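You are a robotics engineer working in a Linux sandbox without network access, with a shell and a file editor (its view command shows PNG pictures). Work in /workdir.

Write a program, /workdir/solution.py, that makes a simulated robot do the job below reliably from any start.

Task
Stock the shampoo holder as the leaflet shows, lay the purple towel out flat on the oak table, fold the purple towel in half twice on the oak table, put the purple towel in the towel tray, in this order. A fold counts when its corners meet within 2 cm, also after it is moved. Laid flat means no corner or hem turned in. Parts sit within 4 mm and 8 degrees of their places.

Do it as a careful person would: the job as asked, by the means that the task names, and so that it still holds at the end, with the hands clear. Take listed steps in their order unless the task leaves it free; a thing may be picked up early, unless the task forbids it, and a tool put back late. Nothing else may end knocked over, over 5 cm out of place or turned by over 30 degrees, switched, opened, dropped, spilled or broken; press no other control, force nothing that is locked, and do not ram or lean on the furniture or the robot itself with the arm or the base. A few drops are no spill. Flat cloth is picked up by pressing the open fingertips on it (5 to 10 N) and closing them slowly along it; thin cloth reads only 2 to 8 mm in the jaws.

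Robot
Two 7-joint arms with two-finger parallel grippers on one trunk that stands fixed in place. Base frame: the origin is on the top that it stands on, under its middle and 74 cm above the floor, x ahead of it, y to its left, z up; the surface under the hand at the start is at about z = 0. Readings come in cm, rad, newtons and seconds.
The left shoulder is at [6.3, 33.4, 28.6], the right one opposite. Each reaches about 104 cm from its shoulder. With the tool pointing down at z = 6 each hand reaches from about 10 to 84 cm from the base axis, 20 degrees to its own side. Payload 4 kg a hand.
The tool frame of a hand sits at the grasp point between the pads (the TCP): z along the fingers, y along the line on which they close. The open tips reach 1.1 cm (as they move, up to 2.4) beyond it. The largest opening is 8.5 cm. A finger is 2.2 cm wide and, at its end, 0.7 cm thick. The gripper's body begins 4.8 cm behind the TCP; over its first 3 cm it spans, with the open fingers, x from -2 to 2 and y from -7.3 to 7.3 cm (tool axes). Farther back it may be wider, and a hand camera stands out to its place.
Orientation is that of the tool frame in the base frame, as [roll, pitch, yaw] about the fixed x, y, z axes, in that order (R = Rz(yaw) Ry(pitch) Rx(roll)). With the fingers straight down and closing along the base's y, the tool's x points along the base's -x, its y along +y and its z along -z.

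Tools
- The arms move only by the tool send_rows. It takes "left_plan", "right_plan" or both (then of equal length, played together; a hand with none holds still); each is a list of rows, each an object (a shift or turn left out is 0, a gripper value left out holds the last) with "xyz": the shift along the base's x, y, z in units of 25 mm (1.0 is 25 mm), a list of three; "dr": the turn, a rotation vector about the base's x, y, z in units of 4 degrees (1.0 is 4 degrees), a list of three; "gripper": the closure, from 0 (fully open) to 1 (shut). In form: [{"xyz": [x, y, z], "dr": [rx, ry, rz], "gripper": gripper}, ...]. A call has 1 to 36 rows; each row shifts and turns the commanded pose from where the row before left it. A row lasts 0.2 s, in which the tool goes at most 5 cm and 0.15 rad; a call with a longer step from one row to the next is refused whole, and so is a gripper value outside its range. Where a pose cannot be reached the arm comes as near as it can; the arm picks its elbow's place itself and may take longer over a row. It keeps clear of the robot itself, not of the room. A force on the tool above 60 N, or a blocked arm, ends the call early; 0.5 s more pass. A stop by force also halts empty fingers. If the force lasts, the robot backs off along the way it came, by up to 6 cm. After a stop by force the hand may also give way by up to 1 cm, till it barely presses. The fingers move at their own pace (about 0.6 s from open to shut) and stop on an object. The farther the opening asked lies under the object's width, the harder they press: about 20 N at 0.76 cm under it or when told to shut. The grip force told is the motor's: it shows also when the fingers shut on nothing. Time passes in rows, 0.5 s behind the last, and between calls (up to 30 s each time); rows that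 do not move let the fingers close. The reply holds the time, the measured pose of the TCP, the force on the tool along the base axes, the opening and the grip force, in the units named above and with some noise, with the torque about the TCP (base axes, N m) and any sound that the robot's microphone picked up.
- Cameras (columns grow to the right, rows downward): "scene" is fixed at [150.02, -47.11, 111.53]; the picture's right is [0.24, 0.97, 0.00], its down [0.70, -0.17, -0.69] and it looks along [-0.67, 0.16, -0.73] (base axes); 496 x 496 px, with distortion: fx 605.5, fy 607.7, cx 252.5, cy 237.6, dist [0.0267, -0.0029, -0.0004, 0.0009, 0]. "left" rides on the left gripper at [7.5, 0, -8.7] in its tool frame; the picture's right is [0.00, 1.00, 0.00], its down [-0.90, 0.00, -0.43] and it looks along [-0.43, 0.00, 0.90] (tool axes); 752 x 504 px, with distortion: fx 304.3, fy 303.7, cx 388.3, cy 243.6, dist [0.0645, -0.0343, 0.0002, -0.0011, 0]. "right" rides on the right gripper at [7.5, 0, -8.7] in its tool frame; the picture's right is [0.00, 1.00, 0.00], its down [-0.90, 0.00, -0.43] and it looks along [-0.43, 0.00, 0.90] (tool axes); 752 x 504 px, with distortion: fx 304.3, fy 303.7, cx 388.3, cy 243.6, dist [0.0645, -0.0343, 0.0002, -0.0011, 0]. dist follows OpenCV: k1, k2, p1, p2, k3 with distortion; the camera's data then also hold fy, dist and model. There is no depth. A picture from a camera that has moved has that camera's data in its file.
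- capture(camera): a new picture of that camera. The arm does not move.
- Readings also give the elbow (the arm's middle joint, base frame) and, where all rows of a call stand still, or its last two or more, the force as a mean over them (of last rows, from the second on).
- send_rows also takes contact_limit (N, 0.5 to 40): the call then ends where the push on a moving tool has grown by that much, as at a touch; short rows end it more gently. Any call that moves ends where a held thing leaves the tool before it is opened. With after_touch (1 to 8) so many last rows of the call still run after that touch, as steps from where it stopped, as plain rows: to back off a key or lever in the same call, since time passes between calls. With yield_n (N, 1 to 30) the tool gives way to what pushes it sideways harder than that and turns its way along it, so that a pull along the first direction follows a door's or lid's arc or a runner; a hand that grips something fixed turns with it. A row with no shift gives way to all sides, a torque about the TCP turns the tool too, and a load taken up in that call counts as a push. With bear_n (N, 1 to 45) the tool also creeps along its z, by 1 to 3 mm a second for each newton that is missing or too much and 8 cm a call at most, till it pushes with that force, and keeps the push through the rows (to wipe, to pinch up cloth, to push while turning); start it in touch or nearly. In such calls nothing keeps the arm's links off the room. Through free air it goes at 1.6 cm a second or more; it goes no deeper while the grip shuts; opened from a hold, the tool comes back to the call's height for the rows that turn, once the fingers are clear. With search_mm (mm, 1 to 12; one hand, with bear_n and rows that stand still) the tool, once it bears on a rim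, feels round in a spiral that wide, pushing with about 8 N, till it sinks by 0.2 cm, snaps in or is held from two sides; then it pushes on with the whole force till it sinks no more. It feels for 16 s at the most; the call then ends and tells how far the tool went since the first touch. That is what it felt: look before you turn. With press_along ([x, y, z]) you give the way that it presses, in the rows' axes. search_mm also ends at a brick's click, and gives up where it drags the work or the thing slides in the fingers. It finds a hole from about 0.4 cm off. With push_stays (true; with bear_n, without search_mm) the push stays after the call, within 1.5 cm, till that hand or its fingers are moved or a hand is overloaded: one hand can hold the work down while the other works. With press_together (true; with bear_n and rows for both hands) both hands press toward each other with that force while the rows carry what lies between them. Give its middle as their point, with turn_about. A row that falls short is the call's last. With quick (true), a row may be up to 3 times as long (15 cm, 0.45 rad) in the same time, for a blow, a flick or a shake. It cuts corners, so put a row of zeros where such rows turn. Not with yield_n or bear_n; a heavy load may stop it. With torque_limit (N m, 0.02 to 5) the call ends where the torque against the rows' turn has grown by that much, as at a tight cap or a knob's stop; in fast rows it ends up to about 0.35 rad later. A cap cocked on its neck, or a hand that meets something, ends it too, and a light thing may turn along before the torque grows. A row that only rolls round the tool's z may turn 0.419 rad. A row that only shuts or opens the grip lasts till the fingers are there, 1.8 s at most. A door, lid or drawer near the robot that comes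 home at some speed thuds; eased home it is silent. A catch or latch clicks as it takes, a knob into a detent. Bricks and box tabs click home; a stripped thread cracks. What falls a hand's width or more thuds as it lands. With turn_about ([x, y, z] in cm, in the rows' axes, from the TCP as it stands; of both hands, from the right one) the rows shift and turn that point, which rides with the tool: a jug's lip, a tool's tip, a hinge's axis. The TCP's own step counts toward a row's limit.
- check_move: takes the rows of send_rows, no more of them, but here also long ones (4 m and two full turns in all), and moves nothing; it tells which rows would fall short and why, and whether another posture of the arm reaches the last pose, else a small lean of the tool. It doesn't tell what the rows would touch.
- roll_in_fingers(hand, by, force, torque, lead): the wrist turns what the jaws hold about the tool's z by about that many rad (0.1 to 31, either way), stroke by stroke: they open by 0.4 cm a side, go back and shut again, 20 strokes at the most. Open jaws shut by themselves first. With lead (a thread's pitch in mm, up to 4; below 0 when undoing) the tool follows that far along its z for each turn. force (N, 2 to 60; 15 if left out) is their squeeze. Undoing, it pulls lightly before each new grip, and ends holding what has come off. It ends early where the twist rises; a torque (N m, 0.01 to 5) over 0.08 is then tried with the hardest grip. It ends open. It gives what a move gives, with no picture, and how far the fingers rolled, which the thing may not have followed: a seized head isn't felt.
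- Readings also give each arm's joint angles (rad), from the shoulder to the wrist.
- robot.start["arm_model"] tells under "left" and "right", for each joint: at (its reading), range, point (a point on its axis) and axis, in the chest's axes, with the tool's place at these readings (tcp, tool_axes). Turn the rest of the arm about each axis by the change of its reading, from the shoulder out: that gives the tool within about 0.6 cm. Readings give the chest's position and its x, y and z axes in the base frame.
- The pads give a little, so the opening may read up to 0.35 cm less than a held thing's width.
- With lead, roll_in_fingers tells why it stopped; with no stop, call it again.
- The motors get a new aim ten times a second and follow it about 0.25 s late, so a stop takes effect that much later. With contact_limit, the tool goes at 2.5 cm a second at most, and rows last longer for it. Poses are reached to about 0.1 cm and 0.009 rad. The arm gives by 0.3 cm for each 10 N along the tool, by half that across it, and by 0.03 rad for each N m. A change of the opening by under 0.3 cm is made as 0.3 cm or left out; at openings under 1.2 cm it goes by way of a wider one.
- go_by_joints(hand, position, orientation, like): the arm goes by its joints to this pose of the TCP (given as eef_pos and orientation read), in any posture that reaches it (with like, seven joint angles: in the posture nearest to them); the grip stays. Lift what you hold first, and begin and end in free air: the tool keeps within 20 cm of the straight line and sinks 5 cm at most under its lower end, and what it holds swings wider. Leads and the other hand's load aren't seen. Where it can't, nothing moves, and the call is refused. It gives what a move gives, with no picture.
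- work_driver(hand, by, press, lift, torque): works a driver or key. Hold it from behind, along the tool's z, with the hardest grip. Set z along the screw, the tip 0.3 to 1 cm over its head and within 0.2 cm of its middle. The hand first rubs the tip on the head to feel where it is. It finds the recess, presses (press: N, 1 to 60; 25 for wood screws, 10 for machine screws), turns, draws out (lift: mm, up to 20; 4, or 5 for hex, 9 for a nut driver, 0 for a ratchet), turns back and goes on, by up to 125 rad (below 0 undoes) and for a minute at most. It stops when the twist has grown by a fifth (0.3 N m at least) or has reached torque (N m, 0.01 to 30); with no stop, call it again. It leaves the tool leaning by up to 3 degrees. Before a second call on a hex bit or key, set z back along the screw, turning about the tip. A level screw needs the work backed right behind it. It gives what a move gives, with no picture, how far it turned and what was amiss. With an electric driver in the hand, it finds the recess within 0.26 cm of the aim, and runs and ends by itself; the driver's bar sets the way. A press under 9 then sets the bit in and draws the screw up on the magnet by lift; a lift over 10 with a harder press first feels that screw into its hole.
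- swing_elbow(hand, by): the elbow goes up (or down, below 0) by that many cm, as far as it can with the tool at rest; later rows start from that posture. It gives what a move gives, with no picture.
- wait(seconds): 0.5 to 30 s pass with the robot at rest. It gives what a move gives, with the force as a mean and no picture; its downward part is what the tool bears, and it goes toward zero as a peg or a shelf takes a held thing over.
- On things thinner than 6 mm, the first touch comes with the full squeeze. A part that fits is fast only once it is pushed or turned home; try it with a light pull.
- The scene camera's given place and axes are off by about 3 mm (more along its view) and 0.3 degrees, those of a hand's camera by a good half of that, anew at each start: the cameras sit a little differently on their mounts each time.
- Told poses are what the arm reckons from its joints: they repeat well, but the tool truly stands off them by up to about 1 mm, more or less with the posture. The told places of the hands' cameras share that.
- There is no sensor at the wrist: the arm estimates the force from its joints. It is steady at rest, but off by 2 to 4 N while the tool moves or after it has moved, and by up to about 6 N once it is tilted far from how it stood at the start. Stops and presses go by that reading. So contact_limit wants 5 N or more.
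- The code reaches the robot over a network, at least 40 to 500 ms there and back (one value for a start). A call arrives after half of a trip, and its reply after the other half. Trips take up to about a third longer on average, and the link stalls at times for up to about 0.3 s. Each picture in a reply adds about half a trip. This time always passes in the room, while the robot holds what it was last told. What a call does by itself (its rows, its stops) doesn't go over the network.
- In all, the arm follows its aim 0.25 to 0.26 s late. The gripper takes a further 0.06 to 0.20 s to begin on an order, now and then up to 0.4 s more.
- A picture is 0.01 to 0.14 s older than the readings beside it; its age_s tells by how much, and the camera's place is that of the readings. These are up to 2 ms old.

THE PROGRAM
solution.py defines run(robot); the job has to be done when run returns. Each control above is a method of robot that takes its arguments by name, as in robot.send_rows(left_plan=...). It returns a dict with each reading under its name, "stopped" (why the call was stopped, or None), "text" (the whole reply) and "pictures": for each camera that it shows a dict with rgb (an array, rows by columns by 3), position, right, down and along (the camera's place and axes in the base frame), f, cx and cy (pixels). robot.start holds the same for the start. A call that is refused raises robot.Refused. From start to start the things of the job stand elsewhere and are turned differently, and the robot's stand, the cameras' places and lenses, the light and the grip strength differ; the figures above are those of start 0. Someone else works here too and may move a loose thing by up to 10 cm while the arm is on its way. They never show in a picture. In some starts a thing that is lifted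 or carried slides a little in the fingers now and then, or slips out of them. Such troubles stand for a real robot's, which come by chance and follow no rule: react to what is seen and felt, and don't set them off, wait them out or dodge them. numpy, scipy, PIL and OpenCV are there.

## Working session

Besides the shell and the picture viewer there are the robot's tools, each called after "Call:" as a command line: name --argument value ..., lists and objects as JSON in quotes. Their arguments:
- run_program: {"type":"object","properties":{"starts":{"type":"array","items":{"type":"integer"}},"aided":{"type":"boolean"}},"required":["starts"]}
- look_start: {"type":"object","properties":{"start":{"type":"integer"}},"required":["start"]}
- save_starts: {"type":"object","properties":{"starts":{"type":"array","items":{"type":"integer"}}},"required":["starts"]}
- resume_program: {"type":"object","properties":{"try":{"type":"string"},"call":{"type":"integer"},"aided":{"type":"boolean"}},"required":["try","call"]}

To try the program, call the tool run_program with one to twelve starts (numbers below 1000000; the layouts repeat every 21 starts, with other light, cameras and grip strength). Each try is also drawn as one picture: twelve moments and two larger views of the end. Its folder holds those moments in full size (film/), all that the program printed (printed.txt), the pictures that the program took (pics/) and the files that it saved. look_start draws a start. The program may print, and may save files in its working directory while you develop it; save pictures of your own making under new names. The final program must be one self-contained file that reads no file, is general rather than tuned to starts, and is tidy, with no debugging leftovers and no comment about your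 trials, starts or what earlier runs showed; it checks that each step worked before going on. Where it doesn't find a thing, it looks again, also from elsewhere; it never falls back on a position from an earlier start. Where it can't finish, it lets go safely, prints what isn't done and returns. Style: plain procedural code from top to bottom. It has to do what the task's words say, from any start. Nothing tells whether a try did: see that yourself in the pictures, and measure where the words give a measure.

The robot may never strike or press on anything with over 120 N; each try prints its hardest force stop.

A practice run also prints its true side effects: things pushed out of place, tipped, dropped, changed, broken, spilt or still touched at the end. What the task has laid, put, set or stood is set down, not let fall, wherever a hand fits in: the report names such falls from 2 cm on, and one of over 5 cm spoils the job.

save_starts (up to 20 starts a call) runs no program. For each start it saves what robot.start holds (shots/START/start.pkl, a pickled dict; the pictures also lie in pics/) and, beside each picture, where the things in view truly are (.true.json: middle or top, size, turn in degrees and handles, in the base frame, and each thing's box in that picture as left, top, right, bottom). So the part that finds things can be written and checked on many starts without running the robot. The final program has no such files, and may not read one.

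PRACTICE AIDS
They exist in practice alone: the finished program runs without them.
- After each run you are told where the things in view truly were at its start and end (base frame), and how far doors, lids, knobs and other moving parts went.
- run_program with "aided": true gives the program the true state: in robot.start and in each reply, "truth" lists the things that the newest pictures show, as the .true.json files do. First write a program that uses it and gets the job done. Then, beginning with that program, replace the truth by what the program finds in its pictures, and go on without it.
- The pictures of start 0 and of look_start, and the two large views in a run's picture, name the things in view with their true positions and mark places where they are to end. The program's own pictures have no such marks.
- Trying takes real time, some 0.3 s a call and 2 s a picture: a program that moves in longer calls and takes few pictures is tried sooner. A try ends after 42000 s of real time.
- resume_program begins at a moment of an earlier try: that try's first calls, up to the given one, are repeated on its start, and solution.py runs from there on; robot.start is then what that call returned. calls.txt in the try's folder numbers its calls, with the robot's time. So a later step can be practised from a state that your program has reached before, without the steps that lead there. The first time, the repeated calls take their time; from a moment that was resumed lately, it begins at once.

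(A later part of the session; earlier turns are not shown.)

Call:
run_program --starts '[147,148,149,150,151,152,153,154,155,156,161,163]' --aided true

```text
start 147: the program ran to its end; ended at 1435 s after 678 calls; force stops 0; side effects: none; picture: runs/055_start147/film.png
truly, at the start (base frame, cm): shampoo holder middle [52.1, -43.3, 1.5], turned 18.0 degrees; small shampoo bottle middle [47.0, -20.2, 5.8], turned -91.0 degrees; small rinse bottle middle [83.6, -37.1, 5.8], turned -33.0 degrees; scalp tonic bottle middle [71.3, -24.8, 5.8], turned -2.0 degrees; small mask tub middle [71.7, -48.1, 2.1], turned 42.0 degrees; scalp brush middle [57.2, -13.7, 2.4], turned 52.0 degrees; purple towel middle [29.9, -10.4, 2.1], its own corners [[32.3, -7.9, 0.3], [40.0, -11.4, 2.7], [38.8, -13.5, 4.5], [15.0, -20.2, 0.8]], 31% lying open; oak table top [28.8, -22.1, 0.0], turned 135.0 degrees; towel tray top [15.9, 16.6, 0.5], turned 135.0 degrees; shampoo holder leaflet middle [34.9, -60.6, 13.3], turned 129.0 degrees
truly, at the end (base frame, cm): shampoo holder middle [52.1, -43.3, 1.5], turned 18.0 degrees; small shampoo bottle middle [45.3, -41.8, 6.6], turned -121.0 degrees; small rinse bottle middle [51.0, -39.9, 6.6], turned -152.0 degrees; scalp tonic bottle middle [56.6, -38.0, 6.6], turned 148.0 degrees; small mask tub middle [49.2, -47.2, 2.9], turned 162.0 degrees; scalp brush middle [56.7, -45.0, 3.2], turned 104.0 degrees; purple towel middle [16.5, 17.4, 1.6], its own corners [[28.0, 21.4, 0.7], [27.9, 22.9, 1.5], [27.8, 22.3, 1.9], [26.8, 22.1, 2.5]], 26% lying open; oak table top [28.8, -22.1, 0.0], turned 135.0 degrees; towel tray top [15.9, 16.6, 0.5], turned 135.0 degrees; shampoo holder leaflet middle [34.9,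 -60.6, 13.3], turned 129.0 degrees

start 148: the program ran to its end; ended at 1388 s after 617 calls; force stops 0; side effects: none; picture: runs/055_start148/film.png
truly, at the start (base frame, cm): shampoo holder middle [50.1, -29.2, 1.5], turned -70.0 degrees; small shampoo bottle middle [71.2, -28.0, 5.8], turned 10.0 degrees; small rinse bottle middle [64.3, -33.6, 5.8], turned 174.0 degrees; scalp tonic bottle middle [47.0, -13.5, 5.8], turned 113.0 degrees; small mask tub middle [64.9, -45.0, 2.1], turned -85.0 degrees; scalp brush middle [76.7, -3.6, 2.4], turned -68.0 degrees; purple towel middle [64.3, 11.5, 2.1], its own corners [[67.2, 12.3, 0.3], [72.4, 5.2, 2.8], [70.3, 4.5, 4.1], [46.3, 11.0, 0.7]], 31% lying open; oak table top [49.8, 9.0, 0.0], turned 90.0 degrees; towel tray top [68.0, 45.5, 0.5], turned 90.0 degrees; shampoo holder leaflet middle [27.8, -25.0, 13.3], turned 94.0 degrees
truly, at the end (base frame, cm): shampoo holder middle [50.1, -29.2, 1.5], turned -70.0 degrees; small shampoo bottle middle [51.4, -22.4, 6.6], turned -126.0 degrees; small rinse bottle middle [53.4, -28.0, 6.6], turned -111.0 degrees; scalp tonic bottle middle [55.4, -33.6, 6.6], turned 157.0 degrees; small mask tub middle [46.0, -26.4, 2.9], turned -70.0 degrees; scalp brush middle [48.5, -33.9, 3.2], turned -8.0 degrees; purple towel middle [54.3, 8.2, 1.0], its own corners [[64.7, 25.7, 0.7], [54.7, 26.7, 0.3], [52.8, -5.6, 0.3], [56.6, -16.3, 0.8]], 50% lying open; oak table top [49.8, 9.0, 0.0], turned 90.0 degrees; towel tray top [68.0, 45.5, 0.5], turned 90.0 degrees; shampoo holder leaflet middle [27.8, -25.0, 13.3], turned 94.0 degrees

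start 149: the program ran to its end; ended at 1420 s after 689 calls; force stops 0; side effects: none; picture: runs/055_start149/film.png
truly, at the start (base frame, cm): shampoo holder middle [57.8, -24.8, 1.5], turned -141.0 degrees; small shampoo bottle middle [62.6, -3.7, 5.8], turned 175.0 degrees; small rinse bottle middle [73.7, -34.7, 5.8], turned -20.0 degrees; scalp tonic bottle middle [49.6, 1.6, 5.8], turned -165.0 degrees; small mask tub middle [75.1, -11.6, 2.1], turned 146.0 degrees; scalp brush middle [75.5, -25.8, 2.4], turned 100.0 degrees; purple towel middle [59.7, 17.1, 2.2], its own corners [[63.6, 16.7, 0.3], [65.7, 8.3, 2.5], [63.6, 8.0, 3.9], [42.9, 22.4, 0.7]], 29% lying open; oak table top [49.8, 19.0, 0.0], turned 90.0 degrees; towel tray top [68.0, 55.5, 0.5], turned 90.0 degrees; shampoo holder leaflet middle [33.6, -8.6, 13.3], turned 92.0 degrees
truly, at the end (base frame, cm): shampoo holder middle [57.8, -24.8, 1.5], turned -141.0 degrees; small shampoo bottle middle [64.7, -23.7, 6.6], turned 160.0 degrees; small rinse bottle middle [60.1, -27.5, 6.6], turned -4.0 degrees; scalp tonic bottle middle [55.4, -31.3, 6.6], turned -120.0 degrees; small mask tub middle [59.1, -20.0, 2.9], turned 68.0 degrees; scalp brush middle [52.6, -25.2, 3.2], turned 39.0 degrees; purple towel middle [67.6, 57.9, 1.8], its own corners [[56.7, 52.5, 0.8], [56.4, 53.4, 1.4], [56.5, 53.5, 1.9], [57.5, 53.1, 2.6]], 26% lying open; oak table top [49.8, 19.0, 0.0], turned 90.0 degrees; towel tray top [68.0, 55.5, 0.5], turned 90.0 degrees

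start 150: the program ran to its end; ended at 1362 s after 667 calls; force stops 0; side effects: none; picture: runs/055_start150/film.png
truly, at the start (base frame, cm): shampoo holder middle [46.1, -39.5, 1.5], turned -41.0 degrees; small shampoo bottle middle [38.4, -26.0, 5.8], turned -22.0 degrees; small rinse bottle middle [59.9, -26.4, 5.8], turned -144.0 degrees; scalp tonic bottle middle [61.8, -13.5, 5.8], turned 25.0 degrees; small mask tub middle [66.1, -19.7, 2.1], turned 158.0 degrees; scalp brush middle [80.1, -25.5, 2.4], turned -63.0 degrees; purple towel middle [42.6, -11.6, 2.1], its own corners [[45.6, -9.1, 0.3], [53.1, -13.7, 3.4], [51.7, -15.4, 4.5], [27.6, -20.3, 0.7]], 29% lying open; oak table top [28.8, -22.1, 0.0], turned 135.0 degrees; towel tray top [15.9, 16.6, 0.5], turned 135.0 degrees; shampoo holder leaflet middle [37.4, -62.5, 13.3], turned 127.0 degrees; towel tray middle [15.9, 16.6, 1.1], turned 135.0 degrees
truly, at the end (base frame, cm): shampoo holder middle [46.1, -39.5, 1.5], turned -41.0 degrees; small shampoo bottle middle [43.9, -32.9, 6.6], turned -36.0 degrees; small rinse bottle middle [48.4, -36.8, 6.6], turned -54.0 degrees; scalp tonic bottle middle [52.9, -40.6, 6.6], turned 70.0 degrees; small mask tub middle [41.3, -39.1, 2.9], turned 143.0 degrees; scalp brush middle [47.2, -44.2, 3.2], turned -18.0 degrees; purple towel middle [34.6, -12.0, 1.1], its own corners [[56.3, -5.2, 1.0], [35.8, 9.9, 0.3], [36.0, -18.1, 0.3], [30.6, -32.6, 0.8]], 61% lying open; oak table top [28.8, -22.1, 0.0], turned 135.0 degrees; towel tray top [15.9, 16.6, 0.5], turned 135.0 degrees; shampoo holder leaflet middle [37.4, -62.5, 13.3], turned 127.0 degrees

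start 151: the program ran to its end; ended at 1357 s after 607 calls; force stops 0; side effects: none; picture: runs/055_start151/film.png
truly, at the start (base frame, cm): shampoo holder middle [53.7, -43.1, 1.5], turned 114.0 degrees; small shampoo bottle middle [71.2, -50.9, 5.8], turned 157.0 degrees; small rinse bottle middle [64.2, -29.4, 5.8], turned 90.0 degrees; scalp tonic bottle middle [49.0, -19.5, 5.8], turned 161.0 degrees; small mask tub middle [74.5, -29.3, 2.1], turned 27.0 degrees; scalp brush middle [87.2, -35.2, 2.4], turned -8.0 degrees; purple towel middle [31.1, -8.4, 2.2], its own corners [[32.5, -5.5, 0.3], [42.4, -7.3, 1.8], [40.6, -9.4, 3.8], [17.7, -20.4, 0.8]], 28% lying open; oak table top [28.8, -22.1, 0.0], turned 135.0 degrees; towel tray top [15.9, 16.6, 0.5], turned 135.0 degrees; shampoo holder leaflet middle [34.4, -55.6, 13.3], turned 136.0 degrees; towel tray middle [15.9, 16.6, 1.1], turned 135.0 degrees
truly, at the end (base frame, cm): shampoo holder middle [53.5, -43.4, 1.5], turned 113.0 degrees; small shampoo bottle middle [52.5, -50.4, 6.6], turned -115.0 degrees; small rinse bottle middle [50.1, -44.9, 6.6], turned 149.0 degrees; scalp tonic bottle middle [47.8, -39.3, 6.6], turned -156.0 degrees; small mask tub middle [57.9, -46.2, 2.9], turned -179.0 degrees; scalp brush middle [54.6, -38.8, 3.2], turned -158.0 degrees; purple towel middle [45.8, -10.4, 0.6], its own corners [[22.3, -5.0, 0.3], [41.4, 13.6, 0.3], [52.8, -9.4, 0.3], [53.6, -30.4, 0.5]], 83% lying open; oak table top [28.8, -22.1, 0.0], turned 135.0 degrees; towel tray middle [15.9, 16.6, 1.1], turned 135.0 degrees

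start 152: the program ran to its end; ended at 1399 s after 673 calls; force stops 0; side effects: none; picture: runs/055_start152/film.png
truly, at the start (base frame, cm): shampoo holder middle [52.4, -45.7, 1.5], turned -53.0 degrees; small shampoo bottle middle [55.8, -24.8, 5.8], turned 27.0 degrees; small rinse bottle middle [48.6, -19.8, 5.8], turned -9.0 degrees; scalp tonic bottle middle [67.2, -37.3, 5.8], turned -55.0 degrees; small mask tub middle [72.4, -47.6, 2.1], turned -179.0 degrees; scalp brush middle [59.9, -17.5, 2.4], turned -56.0 degrees; purple towel middle [38.2, -17.8, 2.2], its own corners [[39.0, -14.9, 0.3], [48.2, -14.0, 1.9], [47.4, -15.5, 5.0], [30.4, -33.5, 0.8]], 30% lying open; oak table top [28.8, -22.1, 0.0], turned 135.0 degrees; towel tray top [15.9, 16.6, 0.5], turned 135.0 degrees; shampoo holder leaflet middle [26.0, -55.1, 13.3], turned 136.0 degrees
truly, at the end (base frame, cm): shampoo holder middle [52.1, -46.0, 1.5], turned -55.0 degrees; small shampoo bottle middle [51.7, -39.0, 6.6], turned -49.0 degrees; small rinse bottle middle [55.0, -44.0, 6.6], turned 55.0 degrees; scalp tonic bottle middle [58.5, -48.8, 6.6], turned 38.0 degrees; small mask tub middle [47.5, -44.4, 2.9], turned -73.0 degrees; scalp brush middle [52.2, -50.9, 3.2], turned -71.0 degrees; purple towel middle [42.5, -10.4, 0.3], its own corners [[66.2, -19.0, 0.3], [45.6, -35.7, 0.4], [19.3, -0.9, 0.3], [40.0, 14.8, 1.3]], 100% lying open; oak table top [28.8, -22.1, 0.0], turned 135.0 degrees; towel tray top [15.9, 16.6, 0.5], turned 135.0 degrees; towel tray middle [15.9, 16.6, 1.1], turned 135.0 degrees

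start 153: the program ran to its end; ended at 1393 s after 662 calls; force stops 0; side effects: none; picture: runs/055_start153/film.png
truly, at the start (base frame, cm): shampoo holder middle [56.6, -16.7, 1.5], turned -129.0 degrees; small shampoo bottle middle [83.9, -24.4, 5.8], turned 129.0 degrees; small rinse bottle middle [46.7, -34.1, 5.8], turned -75.0 degrees; scalp tonic bottle middle [76.5, -29.5, 5.8], turned -37.0 degrees; small mask tub middle [62.8, -33.1, 2.1], turned -77.0 degrees; scalp brush middle [74.3, -39.1, 2.4], turned -149.0 degrees; purple towel middle [66.2, 6.5, 2.1], its own corners [[69.6, 7.5, 0.3], [74.8, 0.0, 3.2], [72.4, -1.0, 4.5], [49.1, 8.1, 0.7]], 29% lying open; oak table top [49.8, 4.0, 0.0], turned 90.0 degrees; towel tray top [68.0, 40.5, 0.5], turned 90.0 degrees; shampoo holder leaflet middle [31.5, -19.6, 13.3], turned 90.0 degrees
truly, at the end (base frame, cm): shampoo holder middle [56.6, -16.7, 1.5], turned -129.0 degrees; small shampoo bottle middle [63.1, -14.3, 6.6], turned 39.0 degrees; small rinse bottle middle [59.5, -19.0, 6.6], turned -90.0 degrees; scalp tonic bottle middle [55.7, -23.6, 6.6], turned -22.0 degrees; small mask tub middle [56.9, -11.8, 2.9], turned 163.0 degrees; scalp brush middle [51.8, -17.8, 3.2], turned 136.0 degrees; purple towel middle [24.9, 34.8, 1.4], its own corners [[35.3, 49.8, 0.3], [25.4, 54.5, 0.3], [34.6, 17.0, 1.0], [28.7, 14.4, 4.4]], 39% lying open; oak table top [49.8, 4.0, 0.0], turned 90.0 degrees; towel tray top [68.0, 40.5, 0.5], turned 90.0 degrees; shampoo holder leaflet middle [31.5, -19.6, 13.3], turned 90.0 degrees

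start 154: the program ran to its end; ended at 1394 s after 680 calls; force stops 0; side effects: none; picture: runs/055_start154/film.png
truly, at the start (base frame, cm): shampoo holder middle [48.9, -38.9, 1.5], turned -13.0 degrees; small shampoo bottle middle [64.0, -28.7, 5.8], turned 175.0 degrees; small rinse bottle middle [55.0, -10.0, 5.8], turned -41.0 degrees; scalp tonic bottle middle [75.5, -28.3, 5.8], turned -164.0 degrees; small mask tub middle [60.0, -22.0, 2.1], turned -137.0 degrees; scalp brush middle [82.2, -33.8, 2.4], turned 76.0 degrees; purple towel middle [40.6, -11.9, 2.1], its own corners [[41.3, -8.4, 0.3], [50.4, -7.9, 2.7], [50.2, -10.0, 4.5], [31.6, -27.0, 0.7]], 29% lying open; oak table top [28.8, -22.1, 0.0], turned 135.0 degrees; towel tray top [15.9, 16.6, 0.5], turned 135.0 degrees; shampoo holder leaflet middle [34.7, -56.8, 13.3], turned 136.0 degrees; towel tray middle [15.9, 16.6, 1.1], turned 135.0 degrees
truly, at the end (base frame, cm): shampoo holder middle [48.9, -38.9, 1.5], turned -13.0 degrees; small shampoo bottle middle [43.9, -34.0, 6.6], turned 115.0 degrees; small rinse bottle middle [49.7, -35.3, 6.6], turned 65.0 degrees; scalp tonic bottle middle [55.5, -36.8, 6.6], turned -24.0 degrees; small mask tub middle [44.3, -40.7, 2.9], turned -91.0 degrees; scalp brush middle [52.0, -42.6, 3.2], turned -34.0 degrees; purple towel middle [27.7, -1.9, 1.3], its own corners [[30.8, -17.0, 0.3], [6.5, -12.6, 0.3], [39.9, 12.5, 2.2], [44.9, 4.2, 1.1]], 44% lying open; oak table top [28.8, -22.1, 0.0], turned 135.0 degrees; towel tray top [15.9, 16.6, 0.5], turned 135.0 degrees; towel tray middle [15.9, 16.6, 1.1], turned 135.0 degrees

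start 155: the program ran to its end; ended at 1394 s after 621 calls; force stops 0; side effects: none; picture: runs/055_start155/film.png
truly, at the start (base frame, cm): shampoo holder middle [49.6, -29.7, 1.5], turned -79.0 degrees; small shampoo bottle middle [80.9, -43.6, 5.8], turned 7.0 degrees; small rinse bottle middle [75.0, -50.2, 5.8], turned -126.0 degrees; scalp tonic bottle middle [66.7, -37.0, 5.8], turned 169.0 degrees; small mask tub middle [74.8, -21.6, 2.1], turned -6.0 degrees; scalp brush middle [65.1, -24.4, 2.4], turned 51.0 degrees; purple towel middle [61.4, 1.9, 2.1], its own corners [[64.5, 2.7, 0.3], [70.1, -3.9, 2.2], [68.1, -4.8, 5.0], [44.0, -0.8, 0.8]], 31% lying open; oak table top [49.8, 4.0, 0.0], turned 90.0 degrees; towel tray top [68.0, 40.5, 0.5], turned 90.0 degrees; shampoo holder leaflet middle [26.6, -28.5, 13.3], turned 90.0 degrees
truly, at the end (base frame, cm): shampoo holder middle [49.6, -29.7, 1.5], turned -79.0 degrees; small shampoo bottle middle [52.0, -23.1, 6.6], turned -37.0 degrees; small rinse bottle middle [53.2, -28.9, 6.6], turned -36.0 degrees; scalp tonic bottle middle [54.2, -34.8, 6.6], turned -116.0 degrees; small mask tub middle [46.1, -26.3, 2.9], turned 69.0 degrees; scalp brush middle [47.6, -33.9, 3.2], turned 19.0 degrees; purple towel middle [30.4, 33.7, 1.1], its own corners [[31.9, 56.4, 0.9], [27.8, 52.2, 0.9], [35.2, 12.5, 1.9], [36.0, 23.6, 0.3]], 45% lying open; oak table top [49.8, 4.0, 0.0], turned 90.0 degrees; towel tray top [68.0, 40.5, 0.5], turned 90.0 degrees; shampoo holder leaflet middle [26.6, -28.5, 13.3], turned 90.0 degrees

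start 156: the program ran to its end; ended at 1444 s after 678 calls; force stops 0; side effects: none; picture: runs/055_start156/film.png
truly, at the start (base frame, cm): shampoo holder middle [55.1, -7.7, 1.5], turned -173.0 degrees; small shampoo bottle middle [80.9, -20.1, 5.8], turned 145.0 degrees; small rinse bottle middle [68.6, -23.3, 5.8], turned 115.0 degrees; scalp tonic bottle middle [64.9, -34.2, 5.8], turned 108.0 degrees; small mask tub middle [68.9, -1.9, 2.1], turned -178.0 degrees; scalp brush middle [77.1, -29.9, 2.4], turned 63.0 degrees; purple towel middle [61.9, 10.2, 2.0], its own corners [[65.3, 10.2, 0.3], [67.9, 2.0, 2.8], [66.5, 2.3, 4.6], [45.0, 14.5, 0.8]], 31% lying open; oak table top [49.8, 14.0, 0.0], turned 90.0 degrees; towel tray top [68.0, 50.5, 0.5], turned 90.0 degrees
truly, at the end (base frame, cm): shampoo holder middle [55.1, -7.7, 1.5], turned -173.0 degrees; small shampoo bottle middle [61.4, -10.5, 6.6], turned 85.0 degrees; small rinse bottle middle [55.5, -11.2, 6.6], turned -110.0 degrees; scalp tonic bottle middle [49.5, -12.0, 6.6], turned -100.0 degrees; small mask tub middle [58.6, -4.3, 2.9], turned 77.0 degrees; scalp brush middle [50.9, -5.2, 3.2], turned -42.0 degrees; purple towel middle [55.3, 50.2, 2.4], its own corners [[46.5, 56.1, 0.5], [45.8, 55.9, 2.2], [50.5, 55.9, 0.3], [48.7, 54.9, 0.3]], 23% lying open; oak table top [49.8, 14.0, 0.0], turned 90.0 degrees; towel tray top [68.0, 50.5, 0.5], turned 90.0 degrees; towel tray middle [68.0, 50.5, 1.1], turned 90.0 degrees

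start 161: the program ran to its end; ended at 1354 s after 621 calls; force stops 0; side effects: none; picture: runs/055_start161/film.png
truly, at the start (base frame, cm): shampoo holder middle [49.3, -36.4, 1.5], turned -130.0 degrees; small shampoo bottle middle [46.3, -20.5, 5.8], turned -17.0 degrees; small rinse bottle middle [56.6, -19.2, 5.8], turned 105.0 degrees; scalp tonic bottle middle [69.3, -34.9, 5.8], turned 162.0 degrees; small mask tub middle [63.7, -25.8, 2.1], turned -153.0 degrees; scalp brush middle [76.0, -29.7, 2.4], turned 150.0 degrees; purple towel middle [30.8, -12.0, 2.2], its own corners [[32.0, -9.1, 0.3], [40.9, -9.1, 2.9], [40.0, -10.5, 4.4], [20.3, -26.2, 0.8]], 30% lying open; oak table top [28.8, -22.1, 0.0], turned 135.0 degrees; towel tray top [15.9, 16.6, 0.5], turned 135.0 degrees; shampoo holder leaflet middle [34.2, -57.1, 13.3], turned 124.0 degrees; towel tray middle [15.9, 16.6, 1.1], turned 135.0 degrees
truly, at the end (base frame, cm): shampoo holder middle [49.3, -36.4, 1.5], turned -130.0 degrees; small shampoo bottle middle [55.8, -34.2, 6.6], turned -47.0 degrees; small rinse bottle middle [51.9, -38.7, 6.6], turned 106.0 degrees; scalp tonic bottle middle [48.2, -43.2, 6.6], turned 177.0 degrees; small mask tub middle [49.5, -31.5, 2.9], turned 56.0 degrees; scalp brush middle [44.5, -37.6, 3.2], turned -76.0 degrees; purple towel middle [27.9, -8.1, 0.5], its own corners [[14.1, -28.7, 0.8], [13.6, -18.8, 0.3], [41.0, 13.2, 0.3], [52.0, -7.7, 0.9]], 80% lying open; oak table top [28.8, -22.1, 0.0], turned 135.0 degrees; towel tray top [15.9, 16.6, 0.5], turned 135.0 degrees; towel tray middle [15.9, 16.6, 1.1], turned 135.0 degrees

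start 163: the program ran to its end; ended at 1445 s after 613 calls; force stops 0; side effects: none; picture: runs/055_start163/film.png
truly, at the start (base frame, cm): shampoo holder middle [46.1, -33.5, 1.5], turned -36.0 degrees; small shampoo bottle middle [79.8, -48.6, 5.8], turned 54.0 degrees; small rinse bottle middle [63.6, -35.4, 5.8], turned 128.0 degrees; scalp tonic bottle middle [59.7, -20.9, 5.8], turned 178.0 degrees; small mask tub middle [73.2, -22.8, 2.1], turned -41.0 degrees; scalp brush middle [79.0, -38.9, 2.4], turned -123.0 degrees; purple towel middle [37.6, -15.7, 2.2], its own corners [[38.6, -12.7, 0.3], [48.3, -13.3, 1.7], [47.3, -15.5, 4.7], [25.8, -28.4, 0.8]], 28% lying open; oak table top [28.8, -22.1, 0.0], turned 135.0 degrees; towel tray top [15.9, 16.6, 0.5], turned 135.0 degrees; shampoo holder leaflet middle [34.2, -59.4, 13.3], turned 129.0 degrees; towel tray middle [15.9, 16.6, 1.1], turned 135.0 degrees
truly, at the end (base frame, cm): shampoo holder middle [46.0, -33.4, 1.5], turned -36.0 degrees; small shampoo bottle middle [43.4, -26.9, 6.6], turned 99.0 degrees; small rinse bottle middle [48.2, -30.4, 6.6], turned -127.0 degrees; scalp tonic bottle middle [53.0, -34.0, 6.6], turned -90.0 degrees; small mask tub middle [41.1, -33.3, 2.9], turned -126.0 degrees; scalp brush middle [47.5, -38.0, 3.2], turned -33.0 degrees; purple towel middle [14.3, 17.6, 1.6], its own corners [[26.2, 21.8, 0.7], [25.7, 22.4, 1.3], [25.7, 22.1, 1.9], [24.5, 21.0, 2.7]], 25% lying open; oak table top [28.8, -22.1, 0.0], turned 135.0 degrees; towel tray top [15.9, 16.6, 0.5], turned 135.0 degrees; towel tray middle [15.9, 16.6, 1.1], turned 135.0 degrees; shampoo holder leaflet middle [34.2, -59.4, 13.3], turned 129.0 degrees
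```

```bash
cd /workdir; for d in runs/055_*; do echo "== $d: $(grep -h -e STAGE -e TROUBLE -e END -e Traceback -e AGAIN $d/log.txt | sed -e 's/\[\([0-9]*\)\] STAGE /\1:/' -e 's/.*\] END.*/END/' -e 's/.*AGAIN/AG/' -e 's/\[[0-9]*\] TROUBLE \(.*\)/<\1>/' | cut -c1-60 | awk '/^[0-9]+:/{split($0,a,":"); if(!n++)printf "t%s ",a[1]; printf "%s",a[2]; next}{printf " %s ",$0}')"; done
```

```text
== runs/055_start147:  <the rinse bottle slipped [[83.6, -37.2, 5.8], ('tilt', 1),   <the right hand did not arrive [[48.4, -19.2, 2.4], ('tilt', t366 000123 <the corners do not meet> 000123 <the corners do not meet> 00000123444 END 
== runs/055_start148: t287 0000123 <the corners do not meet> 00000123444 END  AG 00000
== runs/055_start149: t257 000000123 <the corners do not meet> 00000000000012344 <the towel cannot be reached where it lies> 4 <the towel cannot be reached where it lies> 4 <the corners do not meet in the tray> 
== runs/055_start150: t224 00001234444444 <the corners do not meet in the tray> 000000000
== runs/055_start151: t282 00012344 END  AG 000000000000000
== runs/055_start152: t282 000123 <the corners do not meet> 0000123 <the corners do not meet> 0000000123 <the corners do not meet> 0000
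== runs/055_start153: t254 000123 <the corners do not meet> 0000000000123 <the corners do not meet> 00000000
== runs/055_start154:  <the right hand did not arrive [[51.2, -56.5, 2.7], ('tilt',  <there is no room to take the scalp brush [[53.1, -55.9, 2.1  <there is no room to take the scalp brush [[53.1, -55.9, 2.1  <the scalp brush is no longer where it was [[53.1, -55.9, 2.  <the right hand did not arrive [[72.9, -22.4, 2.5], ('tilt', t460 000012000000120000
== runs/055_start155:  <the scalp brush is no longer where it was [[66.1, -33.3, 2.  <the scalp brush slipped [[66.0, -33.2, 2.4], ('tilt', 0), ( t376 00 <no viewpoint is within reach>  <no viewpoint is within reach> 0001 <no viewpoint is within reach>  <no viewpoint is within reach>  <no viewpoint is within reach>  <no viewpoint is within reach>  <no viewpoint is within reach> 23 <the corners do not meet> 0000 <no viewpoint is within reach>  <no viewpoint is within reach>  <no viewpoint is within reach> 0000
== runs/055_start156: t244 000 <the towel is not in the fingers> 0123 <the corners do not meet> 0000000010000000123
== runs/055_start161: t270 000120000012000000000
== runs/055_start163: t305 0001234444 <the corners do not meet in the tray> 00000123444
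```

```bash
cd /workdir && for d in runs/055_*; do echo "== $d"; grep -h -A2 -e CORNERS $d/log.txt | grep -v '^--' | cut -c1-110 | paste - - - | sed 's/  */ /g; s/\t//g; s/shots[^T]*//; s/CORNERS//'; done | head -120
```

```text
== runs/055_start147
[633]  table  EST 2.18 u -0.2 1.4 0.7 0.0 v -1.5 -0.1 0.5 -0.9 score 2406 TRU 1.58 u 0.5 1.5 0.8 0.1 v -0.2 -0.2 0.5 -0.9 z 0.5 1.3 1.8 2.3
[891]  table  EST 2.23 u 0.1 1.4 1.2 0.2 v -1.2 0.3 0.8 0.2 score 2497 TRU 1.27 u 0.7 1.4 1.2 0.1 v -0.2 0.2 0.7 0.2 z 0.3 1.0 1.5 2.1
[1227]  table  EST 1.67 u 0.7 1.4 1.4 0.3 v 0.4 0.1 0.5 -0.7 score 2526 TRU 1.51 u 0.7 1.5 1.3 0.3 v 0.3 0.1 0.4 -0.7 z 0.3 1.1 1.6 2.2
[1346]  tray  EST 1.65 u 0.4 1.5 1.1 0.3 v 1.0 0.1 0.3 -0.7 score 2859 TRU 2.02 u 0.2 1.4 1.0 0.2 v 1.2 0.1 0.2 -0.8 z 0.7 1.4 2.0 2.5
[1408]  tray  EST 1.30 u 0.3 1.5 1.0 0.2 v 0.7 0.0 0.2 -0.3 score 2694 TRU 1.50 u 0.3 1.5 0.9 0.2 v 1.1 0.1 0.4 -0.3 z 0.7 1.5 1.9 2.5
== runs/055_start148
[613]  table  EST 2.40 u 0.2 1.2 0.8 -0.2 v -1.5 0.2 0.9 0.0 score 2356 TRU 1.51 u 0.8 1.4 0.9 -0.1 v 0.0 0.3 0.7 0.1 z 0.3 0.8 1.1 2.9
[996]  table  EST 1.49 u -0.2 0.9 1.0 -0.3 v 0.6 -0.3 0.6 0.1 score 2198 TRU 1.35 u 0.1 1.1 0.9 -0.1 v 0.7 -0.2 0.6 0.3 z 0.3 0.7 1.2 2.3
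[1103]  tray  EST 1.66 u 0.1 1.2 1.0 0.4 v 0.8 -0.4 0.1 -0.0 score 2870 TRU 1.80 u 0.2 1.4 1.1 0.6 v 1.0 -0.3 0.1 0.1 z 0.7 1.3 1.8 2.7
[1150]  tray  EST 1.66 u 0.1 1.2 0.8 0.0 v 0.4 -0.8 0.3 0.2 score 2586 TRU 1.72 u 0.3 1.4 0.9 0.3 v 0.6 -0.7 0.3 0.2 z 0.7 1.3 1.9 2.6
== runs/055_start149
[669]  table  EST 2.39 u 1.0 1.1 0.9 -0.8 v -0.5 0.3 0.6 -1.1 score 2214 TRU 2.20 u 0.1 1.2 0.9 -0.7 v 0.3 0.2 0.5 -1.0 z 0.3 1.2 2.0 3.0
[1282]  table  EST 1.51 u 0.5 1.3 1.3 -0.1 v 0.4 0.1 -0.1 0.5 score 1964 TRU 1.46 u 1.1 1.4 1.3 0.0 v 0.3 -0.0 -0.2 0.5 z 0.3 1.0 1.5 2.5
[1388]  tray  EST 1.16 u 0.8 0.8 1.0 -0.1 v 0.9 0.2 0.1 0.4 score 3300 TRU 1.14 u 0.7 1.1 1.1 0.0 v 1.0 0.1 -0.0 0.3 z 0.8 1.4 1.9 2.6
== runs/055_start150
[561]  table  EST 1.62 u -0.1 0.4 1.3 0.0 v 0.3 -0.3 0.6 -0.4 score 2350 TRU 1.60 u 0.2 0.9 1.2 -0.0 v 0.5 0.2 0.6 -0.4 z 0.3 0.8 1.3 2.2
[662]  tray  EST 2.24 u 1.1 0.9 -1.0 -0.9 v 0.1 0.4 -0.6 0.4 score 2508 TRU 2.13 u -0.0 1.2 1.0 -0.9 v 0.3 0.2 0.6 0.4 z 0.7 1.3 1.8 2.5
[707]  tray  EST 2.05 u 0.4 1.2 -0.9 -0.6 v -0.3 0.3 0.3 0.4 score 2014 TRU 2.28 u -1.1 0.7 1.1 -0.7 v -0.2 -0.2 0.3 0.4 z 0.7 1.0 1.4 2.4
[750]  tray  EST 1.80 u -0.0 1.4 -0.4 0.0 v 0.0 0.4 0.4 0.4 score 2111 TRU 2.55 u -1.3 0.6 1.2 -0.1 v -0.1 -0.1 0.3 0.5 z 0.7 0.9 1.2 2.2
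[794]  tray  EST 2.39 u 0.1 1.3 -1.1 0.2 v -0.4 -0.0 0.0 0.2 score 1903 TRU 2.51 u -1.3 0.6 1.2 0.1 v -0.5 -0.5 0.0 0.4 z 0.7 0.8 1.2 2.1
[876]  tray  EST 2.01 u -0.4 0.2 1.1 -0.8 v -0.6 -0.4 -0.2 0.3 score 1612 TRU 2.05 u -0.4 0.3 1.0 -1.0 v -0.7 -0.8 -0.1 0.3 z 0.7 1.3 1.7 2.2
== runs/055_start151
[550]  table  EST 1.39 u 1.2 0.9 1.4 0.1 v 0.3 0.2 0.3 0.6 score 2395 TRU 1.42 u 0.8 1.4 1.5 0.1 v 0.1 0.1 0.4 0.7 z 0.3 0.9 1.4 2.0
[668]  tray  EST 1.40 u 1.2 1.3 0.4 -0.1 v 0.7 0.2 -0.2 0.4 score 2715 TRU 1.61 u 0.8 1.5 1.4 -0.1 v 0.6 0.1 0.2 0.3 z 0.7 1.2 1.8 2.5
== runs/055_start152
[507]  table  EST 2.70 u -0.3 1.3 1.2 -0.2 v -1.7 -0.2 0.5 0.2 score 2325 TRU 1.58 u 0.8 1.4 1.3 -0.1 v -0.9 -0.4 0.4 0.2 z 0.3 0.9 1.4 2.1
[808]  table  EST 2.08 u 0.3 1.3 1.1 -0.2 v -1.5 -0.4 0.4 0.2 score 2085 TRU 1.66 u 0.7 1.4 1.2 -0.1 v -0.8 -0.5 0.1 0.1 z 0.3 0.9 1.3 2.0
[1198]  table  EST 1.88 u 0.1 1.2 1.4 0.1 v -1.0 -0.1 0.3 -0.8 score 2454 TRU 1.61 u 0.3 1.1 1.3 0.2 v -0.4 -0.2 0.2 -0.9 z 0.3 0.8 1.4 2.2
== runs/055_start153
[508]  table  EST 2.63 u -1.3 1.0 -0.3 0.3 v 0.0 -1.4 0.8 0.4 score 1623 TRU 2.61 u -0.0 1.0 -0.3 0.2 v 0.5 -1.2 1.0 0.4 z 1.2 1.3 1.8 2.2
[1063]  table  EST 2.06 u -0.7 0.6 1.2 0.0 v 0.2 -0.0 0.5 -1.1 score 1923 TRU 1.94 u -0.6 0.6 1.1 0.1 v 0.3 0.1 0.6 -1.1 z 0.3 0.8 1.3 2.5
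== runs/055_start154
== runs/055_start155
[917]  table  EST 2.13 u -0.2 1.0 1.2 0.0 v 0.3 0.3 0.6 -1.2 score 2338 TRU 2.00 u 0.0 0.9 1.3 0.2 v 0.3 0.0 0.4 -1.3 z 0.3 0.8 1.3 2.6
== runs/055_start156
[563]  table  EST 3.77 u 1.3 0.1 0.5 -2.1 v 0.2 -0.6 0.4 -1.4 score 2158 TRU 4.25 u 1.3 0.1 0.5 -0.7 v 0.1 -2.2 0.3 -3.7 z 0.3 0.3 1.6 2.5
[1396]  table  EST 1.35 u -0.0 0.9 1.2 0.6 v 0.4 0.0 0.8 0.1 score 2260 TRU 1.32 u -0.0 1.0 1.2 0.8 v 0.2 -0.6 0.7 0.1 z 0.3 0.6 0.8 1.9
== runs/055_start161
== runs/055_start163
[625]  table  EST 1.83 u -0.2 1.0 1.1 0.2 v -0.6 0.2 0.7 0.3 score 2429 TRU 0.98 u 0.4 0.9 0.9 -0.1 v 0.1 0.2 0.6 0.4 z 0.3 0.9 1.5 2.3
[846]  tray  EST 1.97 u 1.1 1.1 1.1 -0.8 v 0.7 0.3 0.5 0.1 score 3229 TRU 2.20 u 1.1 1.2 0.9 -1.0 v 0.8 0.3 0.6 0.0 z 0.7 1.5 2.0 2.6
[1270]  table  EST 1.06 u 0.3 1.2 1.2 0.3 v 0.6 0.5 0.0 0.3 score 2809 TRU 0.98 u 0.2 1.0 1.0 0.1 v 0.6 0.4 0.5 0.3 z 0.3 0.9 1.4 2.2
```

```bash
cd /workdir && for s in 154 161; do echo "=== $s"; awk '/STAGE 1/{p=1} p{print} /STAGE 0/{p=0}' runs/055_start$s/log.txt | grep -v -e '   shot' -e 'flat?' | cut -c1-260 | head -60; done
```

```text
=== 154
[656] STAGE 1
[656] plan F1 11.1
[663] pinch right [7.0, -11.4] [0.65, -0.76] tilt -0.4 shift -0.35 1.0
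[670]    shut True -0.1 0.31 [1.2, 0.0, 0.1]
[676] pinch left [37.2, 14.3] [0.65, -0.76] tilt -0.0 shift 0.1 1.0
[683]    shut True -0.1 0.44 [-0.7, 0.0, 0.8]
[685]    left behind 0.0 1.0 0.44 T [[43.5, 10.6, 7.2], [56.0, -4.1, 0.3], [22.6, -32.0, 0.3], [10.9, -17.5, 8.8]] open 0.8 top 8.8
[685]    left behind 0.0 1.0 0.27 T [[43.5, 10.6, 7.2], [56.0, -4.1, 0.3], [22.6, -32.0, 0.3], [10.9, -17.5, 8.8]] open 0.8 top 8.8
[689]    laid [0.44, 0.27] T [[54.9, -0.7, 1.4], [56.3, -4.6, 0.3], [22.6, -31.8, 0.3], [22.2, -29.0, 3.0]] open 0.52 top 3.0 gaps 01:4.1 32:2.8 03:43.2 12:43.3 02:44.8 13:41.9
[703] towel [35.94, -12.53, 0.68] [45.03, 13.66] area 0.504 1 T [[56.7, -3.0, 1.9], [56.3, -4.5, 0.3], [22.0, -31.6, 0.3], [23.6, -30.7, 1.3]] open 0.52 top 2.5 gaps 01:1.6 32:1.8 03:43.2 12:43.7 02:45.0 13:41.9
[703] sizes [[43.84, 44.61], [12.88, 12.98]] 0.927 tray -32.37
[703] STAGE 2
[703] plan F2 9.4
[720] pinch left [18.7, -26.9] [0.78, 0.62] tilt 0.2 shift -0.35 1.0
[733]    shut True -0.2 0.85 [0.1, -1.2, -0.2]
[736]    left behind 0.0 1.0 0.85 T [[56.6, -3.3, 1.9], [56.2, -4.8, 0.3], [28.4, -25.5, 12.3], [32.4, -23.4, 15.4]] open 0.4 top 15.4 gaps 01:1.6 32:4.5 03:31.5 12:34.7 02:35.9 13:30.2
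[750]    laid [0.82] T [[56.5, -3.1, 2.0], [56.1, -4.7, 0.3], [49.5, -4.0, 7.7], [50.1, -2.2, 1.4]] open 0.22 top 7.7 gaps 01:1.6 32:1.9 03:6.5 12:6.6 02:7.1 13:6.5
[755]    elbow [2.8, 9.7, 3.5] [1.2, 3.4, 0.4] 2.0
[765] towel [45.14, -5.17, 0.73] [22.24, 13.1] area 0.217 1 T [[56.7, -3.4, 1.3], [56.1, -4.7, 0.3], [55.5, -0.7, 3.6], [49.9, -5.6, 1.4]] open 0.22 top 5.9 gaps 01:1.4 32:7.4 03:7.1 12:4.0 02:3.0 13:6.3
[765] sizes [[18.28, 19.79], [9.05, 9.73]] 0.841 tray -32.31
[765] STAGE 0
[1096] STAGE 1
[1096] plan F1 13.7
[1102] pinch right [5.8, -12.8] [0.65, -0.76] tilt -0.4 shift 0.0 1.0
[1109]    shut True -0.1 0.41 [1.5, 0.2, 0.2]
[1115] pinch left [36.1, 13.5] [0.65, -0.76] tilt -0.0 shift 0.0 1.0
[1122]    shut True -0.1 0.44 [-0.3, 0.7, -0.6]
[1124]    left behind 0.0 1.0 0.44 T [[42.2, 9.5, 6.9], [55.0, -4.4, 0.3], [22.3, -33.3, 0.3], [9.9, -18.6, 7.2]] open 0.81 top 8.5
[1124]    left behind 0.0 1.0 0.41 T [[42.2, 9.5, 6.9], [55.0, -4.4, 0.3], [22.3, -33.3, 0.3], [9.9, -18.6, 7.2]] open 0.81 top 8.5
[1128]    laid [0.44, 0.41] T [[53.5, -1.4, 1.1], [54.9, -4.8, 0.3], [21.4, -32.9, 0.3], [21.3, -29.7, 1.3]] open 0.51 top 3.9 gaps 01:3.7 32:3.2 03:42.9 12:43.7 02:45.0 13:41.8
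[1144]    elbow [4.2, 12.2, 1.2] [3.1, 7.6, 0.5] 1.5
[1144] towel [34.96, -13.69, 0.74] [45.04, 13.42] area 0.507 2 T [[55.3, -3.4, 2.0], [54.7, -4.6, 0.3], [21.5, -33.0, 0.3], [23.6, -32.5, 2.3]] open 0.51 top 2.3 gaps 01:1.3 32:2.2 03:43.0 12:43.7 02:44.9 13:41.8
[1144] sizes [[43.89, 44.71], [13.25, 13.18]] 0.948 tray -31.71
[1144] STAGE 2
[1144] plan F2 13.4
[1158] pinch left [19.0, -29.5] [0.74, 0.67] tilt 0.2 shift -0.15 1.0
[1167]    shut True -0.2 1.16 [-1.1, 0.9, 0.1]
[1169]    left behind 0.0 1.0 1.16 T [[55.3, -3.4, 2.0], [54.7, -4.6, 0.3], [29.1, -25.8, 11.7], [30.2, -26.9, 14.5]] open 0.4 top 14.5 gaps 01:1.3 32:1.6 03:34.4 12:33.2 02:34.5 13:33.1
[1184]    laid [0.65] T [[55.1, -3.1, 2.0], [54.6, -4.4, 0.3], [51.7, -7.4, 5.4], [53.1, -5.6, 6.6]] open 0.21 top 6.6 gaps 01:1.4 32:2.3 03:3.2 12:4.2 02:5.5 13:1.9
[1188]    elbow [3.4, 11.5, 4.6] [1.3, 3.6, 0.4] 2.1
[1198] towel [44.25, -6.97, 0.81] [20.65, 14.97] area 0.219 1 T [[55.4, -3.4, 1.3], [54.6, -4.4, 0.3], [55.2, -4.0, 2.6], [55.5, -6.3, 1.7]] open 0.22 top 6.1 gaps 01:1.3 32:2.3 03:2.9 12:0.7 02:0.6 13:2.1
[1198] sizes [[18.72, 7.55], [8.46, 14.86]] 0.801 tray -33.32
[1198] STAGE 0
=== 161
[438] STAGE 1
[438] plan F1 12.2
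[447] pinch right [6.5, -11.0] [0.63, -0.77] tilt -0.4 shift 0.15 1.0
[454]    shut True -0.1 0.27 [3.5, 0.0, 0.5]
[462]    elbow [-5.6, -8.3, 1.6] [-2.7, -4.4, 0.4] 1.5
[462] pinch left [37.4, 14.3] [0.63, -0.77] tilt -0.0 shift 0.0 1.0
[469]    shut True -0.1 0.48 [-0.8, -0.7, 1.7]
[471]    left behind 0.0 1.0 0.48 T [[43.2, 9.8, 7.2], [55.8, -4.8, 0.3], [21.8, -32.4, 0.3], [10.1, -17.3, 8.7]] open 0.82 top 8.7
[471]    left behind 0.0 1.0 0.27 T [[43.2, 9.8, 7.2], [55.8, -4.8, 0.3], [21.8, -32.4, 0.3], [10.2, -17.2, 8.7]] open 0.82 top 8.7
[475]    laid [0.48, 0.27] T [[54.4, -2.0, 1.5], [55.9, -4.9, 0.3], [21.2, -30.9, 0.3], [21.2, -29.1, 2.9]] open 0.49 top 3.2 gaps 01:3.3 32:1.8 03:42.9 12:43.4 02:44.0 13:42.3
[488] towel [35.13, -13.47, 0.68] [44.56, 13.58] area 0.503 1 T [[56.3, -4.3, 1.8], [55.9, -4.9, 0.3], [21.3, -30.8, 0.3], [22.8, -31.8, 0.6]] open 0.51 top 2.2 gaps 01:0.7 32:1.8 03:43.3 12:43.2 02:43.9 13:42.7
[488] sizes [[43.82, 43.57], [13.07, 13.31]] 0.94 tray -34.18
[488] STAGE 2
[488] plan F2 10.8
[505] pinch left [18.8, -27.5] [0.78, 0.62] tilt 0.2 shift -0.15 1.0
[514]    shut True -0.2 0.82 [-0.2, 1.1, 0.5]
[516]    left behind 0.0 1.0 0.48 T [[56.2, -4.5, 1.8], [55.8, -5.0, 0.3], [27.4, -24.1, 11.6], [28.7, -25.9, 13.3]] open 0.4 top 14.2 gaps 01:0.6 32:2.2 03:34.8 12:34.2 02:34.8 13:34.2
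[531]    laid [0.44] T [[55.8, -4.0, 1.8], [55.4, -4.5, 0.3], [50.2, -8.3, 4.8], [53.0, -8.2, 5.0]] open 0.21 top 6.3 gaps 01:0.6 32:2.8 03:5.0 12:6.4 02:7.1 13:4.4
[543] towel [44.54, -7.18, 0.76] [21.25, 15.07] area 0.221 1 T [[55.7, -4.0, 1.8], [55.4, -4.5, 0.3], [52.1, -5.6, 5.4], [55.6, -6.3, 4.7]] open 0.22 top 6.0 gaps 01:0.6 32:3.6 03:2.3 12:3.5 02:3.9 13:1.8
[543] sizes [[17.66, 7.95], [7.78, 14.92]] 0.78 tray -35.5
[543] STAGE 0
[792] STAGE 1
[792] plan F1 12.0
[799] pinch right [6.8, -12.0] [0.65, -0.76] tilt -0.4 shift 0.05 1.0
[806]    shut True -0.1 0.61 [0.7, -1.3, -0.3]
[812] pinch left [37.3, 13.8] [0.65, -0.76] tilt -0.0 shift 0.0 1.0
[819]    shut True -0.1 0.65 [-0.9, 0.4, 0.5]
[820]    left behind 0.0 1.0 0.65 T [[10.6, -18.1, 8.5], [22.3, -32.9, 0.3], [55.6, -4.6, 0.3], [43.0, 9.5, 7.2]] open 0.8 top 8.7
[820]    left behind 0.0 1.0 0.37 T [[10.6, -18.1, 8.5], [22.3, -32.9, 0.3], [55.6, -4.6, 0.3], [43.0, 9.5, 7.2]] open 0.8 top 8.7
[824]    laid [0.65, 0.37] T [[21.6, -29.6, 2.7], [22.7, -33.0, 0.4], [55.9, -4.9, 0.3], [54.4, -2.0, 1.4]] open 0.5 top 3.0 gaps 01:3.6 32:3.3 03:42.9 12:43.5 02:42.3 13:44.3
[835]    elbow [3.5, -8.6, 1.3] [2.4, -5.4, 0.5] 1.4
[843]    elbow [5.0, 17.0, 2.5] [3.4, 7.5, 0.5] 1.9
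[843] towel [35.67, -14.41, 0.77] [44.18, 14.12] area 0.504 2 T [[26.2, -33.7, 0.3], [22.9, -33.2, 0.4], [55.6, -4.6, 0.3], [56.0, -3.9, 2.0]] open 0.52 top 2.0 gaps 01:3.3 32:0.8 03:42.1 12:43.4 02:41.4 13:44.2
[843] sizes [[43.86, 43.25], [13.73, 13.04]] 0.914 tray -33.87
[843] STAGE 2
[843] plan F2 10.5
[857] pinch left [20.8, -30.7] [0.72, 0.7] tilt -0.0 shift -0.35 1.0
[865]    shut True -0.2 0.75 [-1.1, 0.5, 3.1]
[868]    left behind 0.0 1.0 0.71 T [[33.6, -26.6, 13.7], [29.3, -25.3, 10.8], [55.6, -4.8, 0.3], [55.9, -4.1, 2.0]] open 0.41 top 14.5 gaps 01:4.5 32:0.8 03:31.7 12:33.3 02:31.0 13:34.0
[882]    laid [0.71] T [[54.0, -6.5, 3.3], [49.8, -6.4, 4.0], [55.6, -4.8, 0.3], [55.9, -4.1, 2.0]] open 0.23 top 6.5 gaps 01:4.2 32:0.8 03:3.1 12:6.0 02:2.3 13:6.5
[888]    elbow [3.4, 12.0, 4.9] [1.6, 4.6, 0.6] 2.0
[896] towel [44.55, -6.75, 0.75] [20.42, 13.73] area 0.213 1 T [[54.6, -6.5, 3.6], [53.2, -4.5, 5.7], [55.6, -4.8, 0.3], [55.9, -4.1, 2.0]] open 0.23 top 6.4 gaps 01:2.4 32:0.8 03:2.7 12:2.4 02:2.0 13:2.7
[896] sizes [[19.3, 18.08], [10.0, 13.43]] 0.861 tray -34.57
[896] STAGE 0
```

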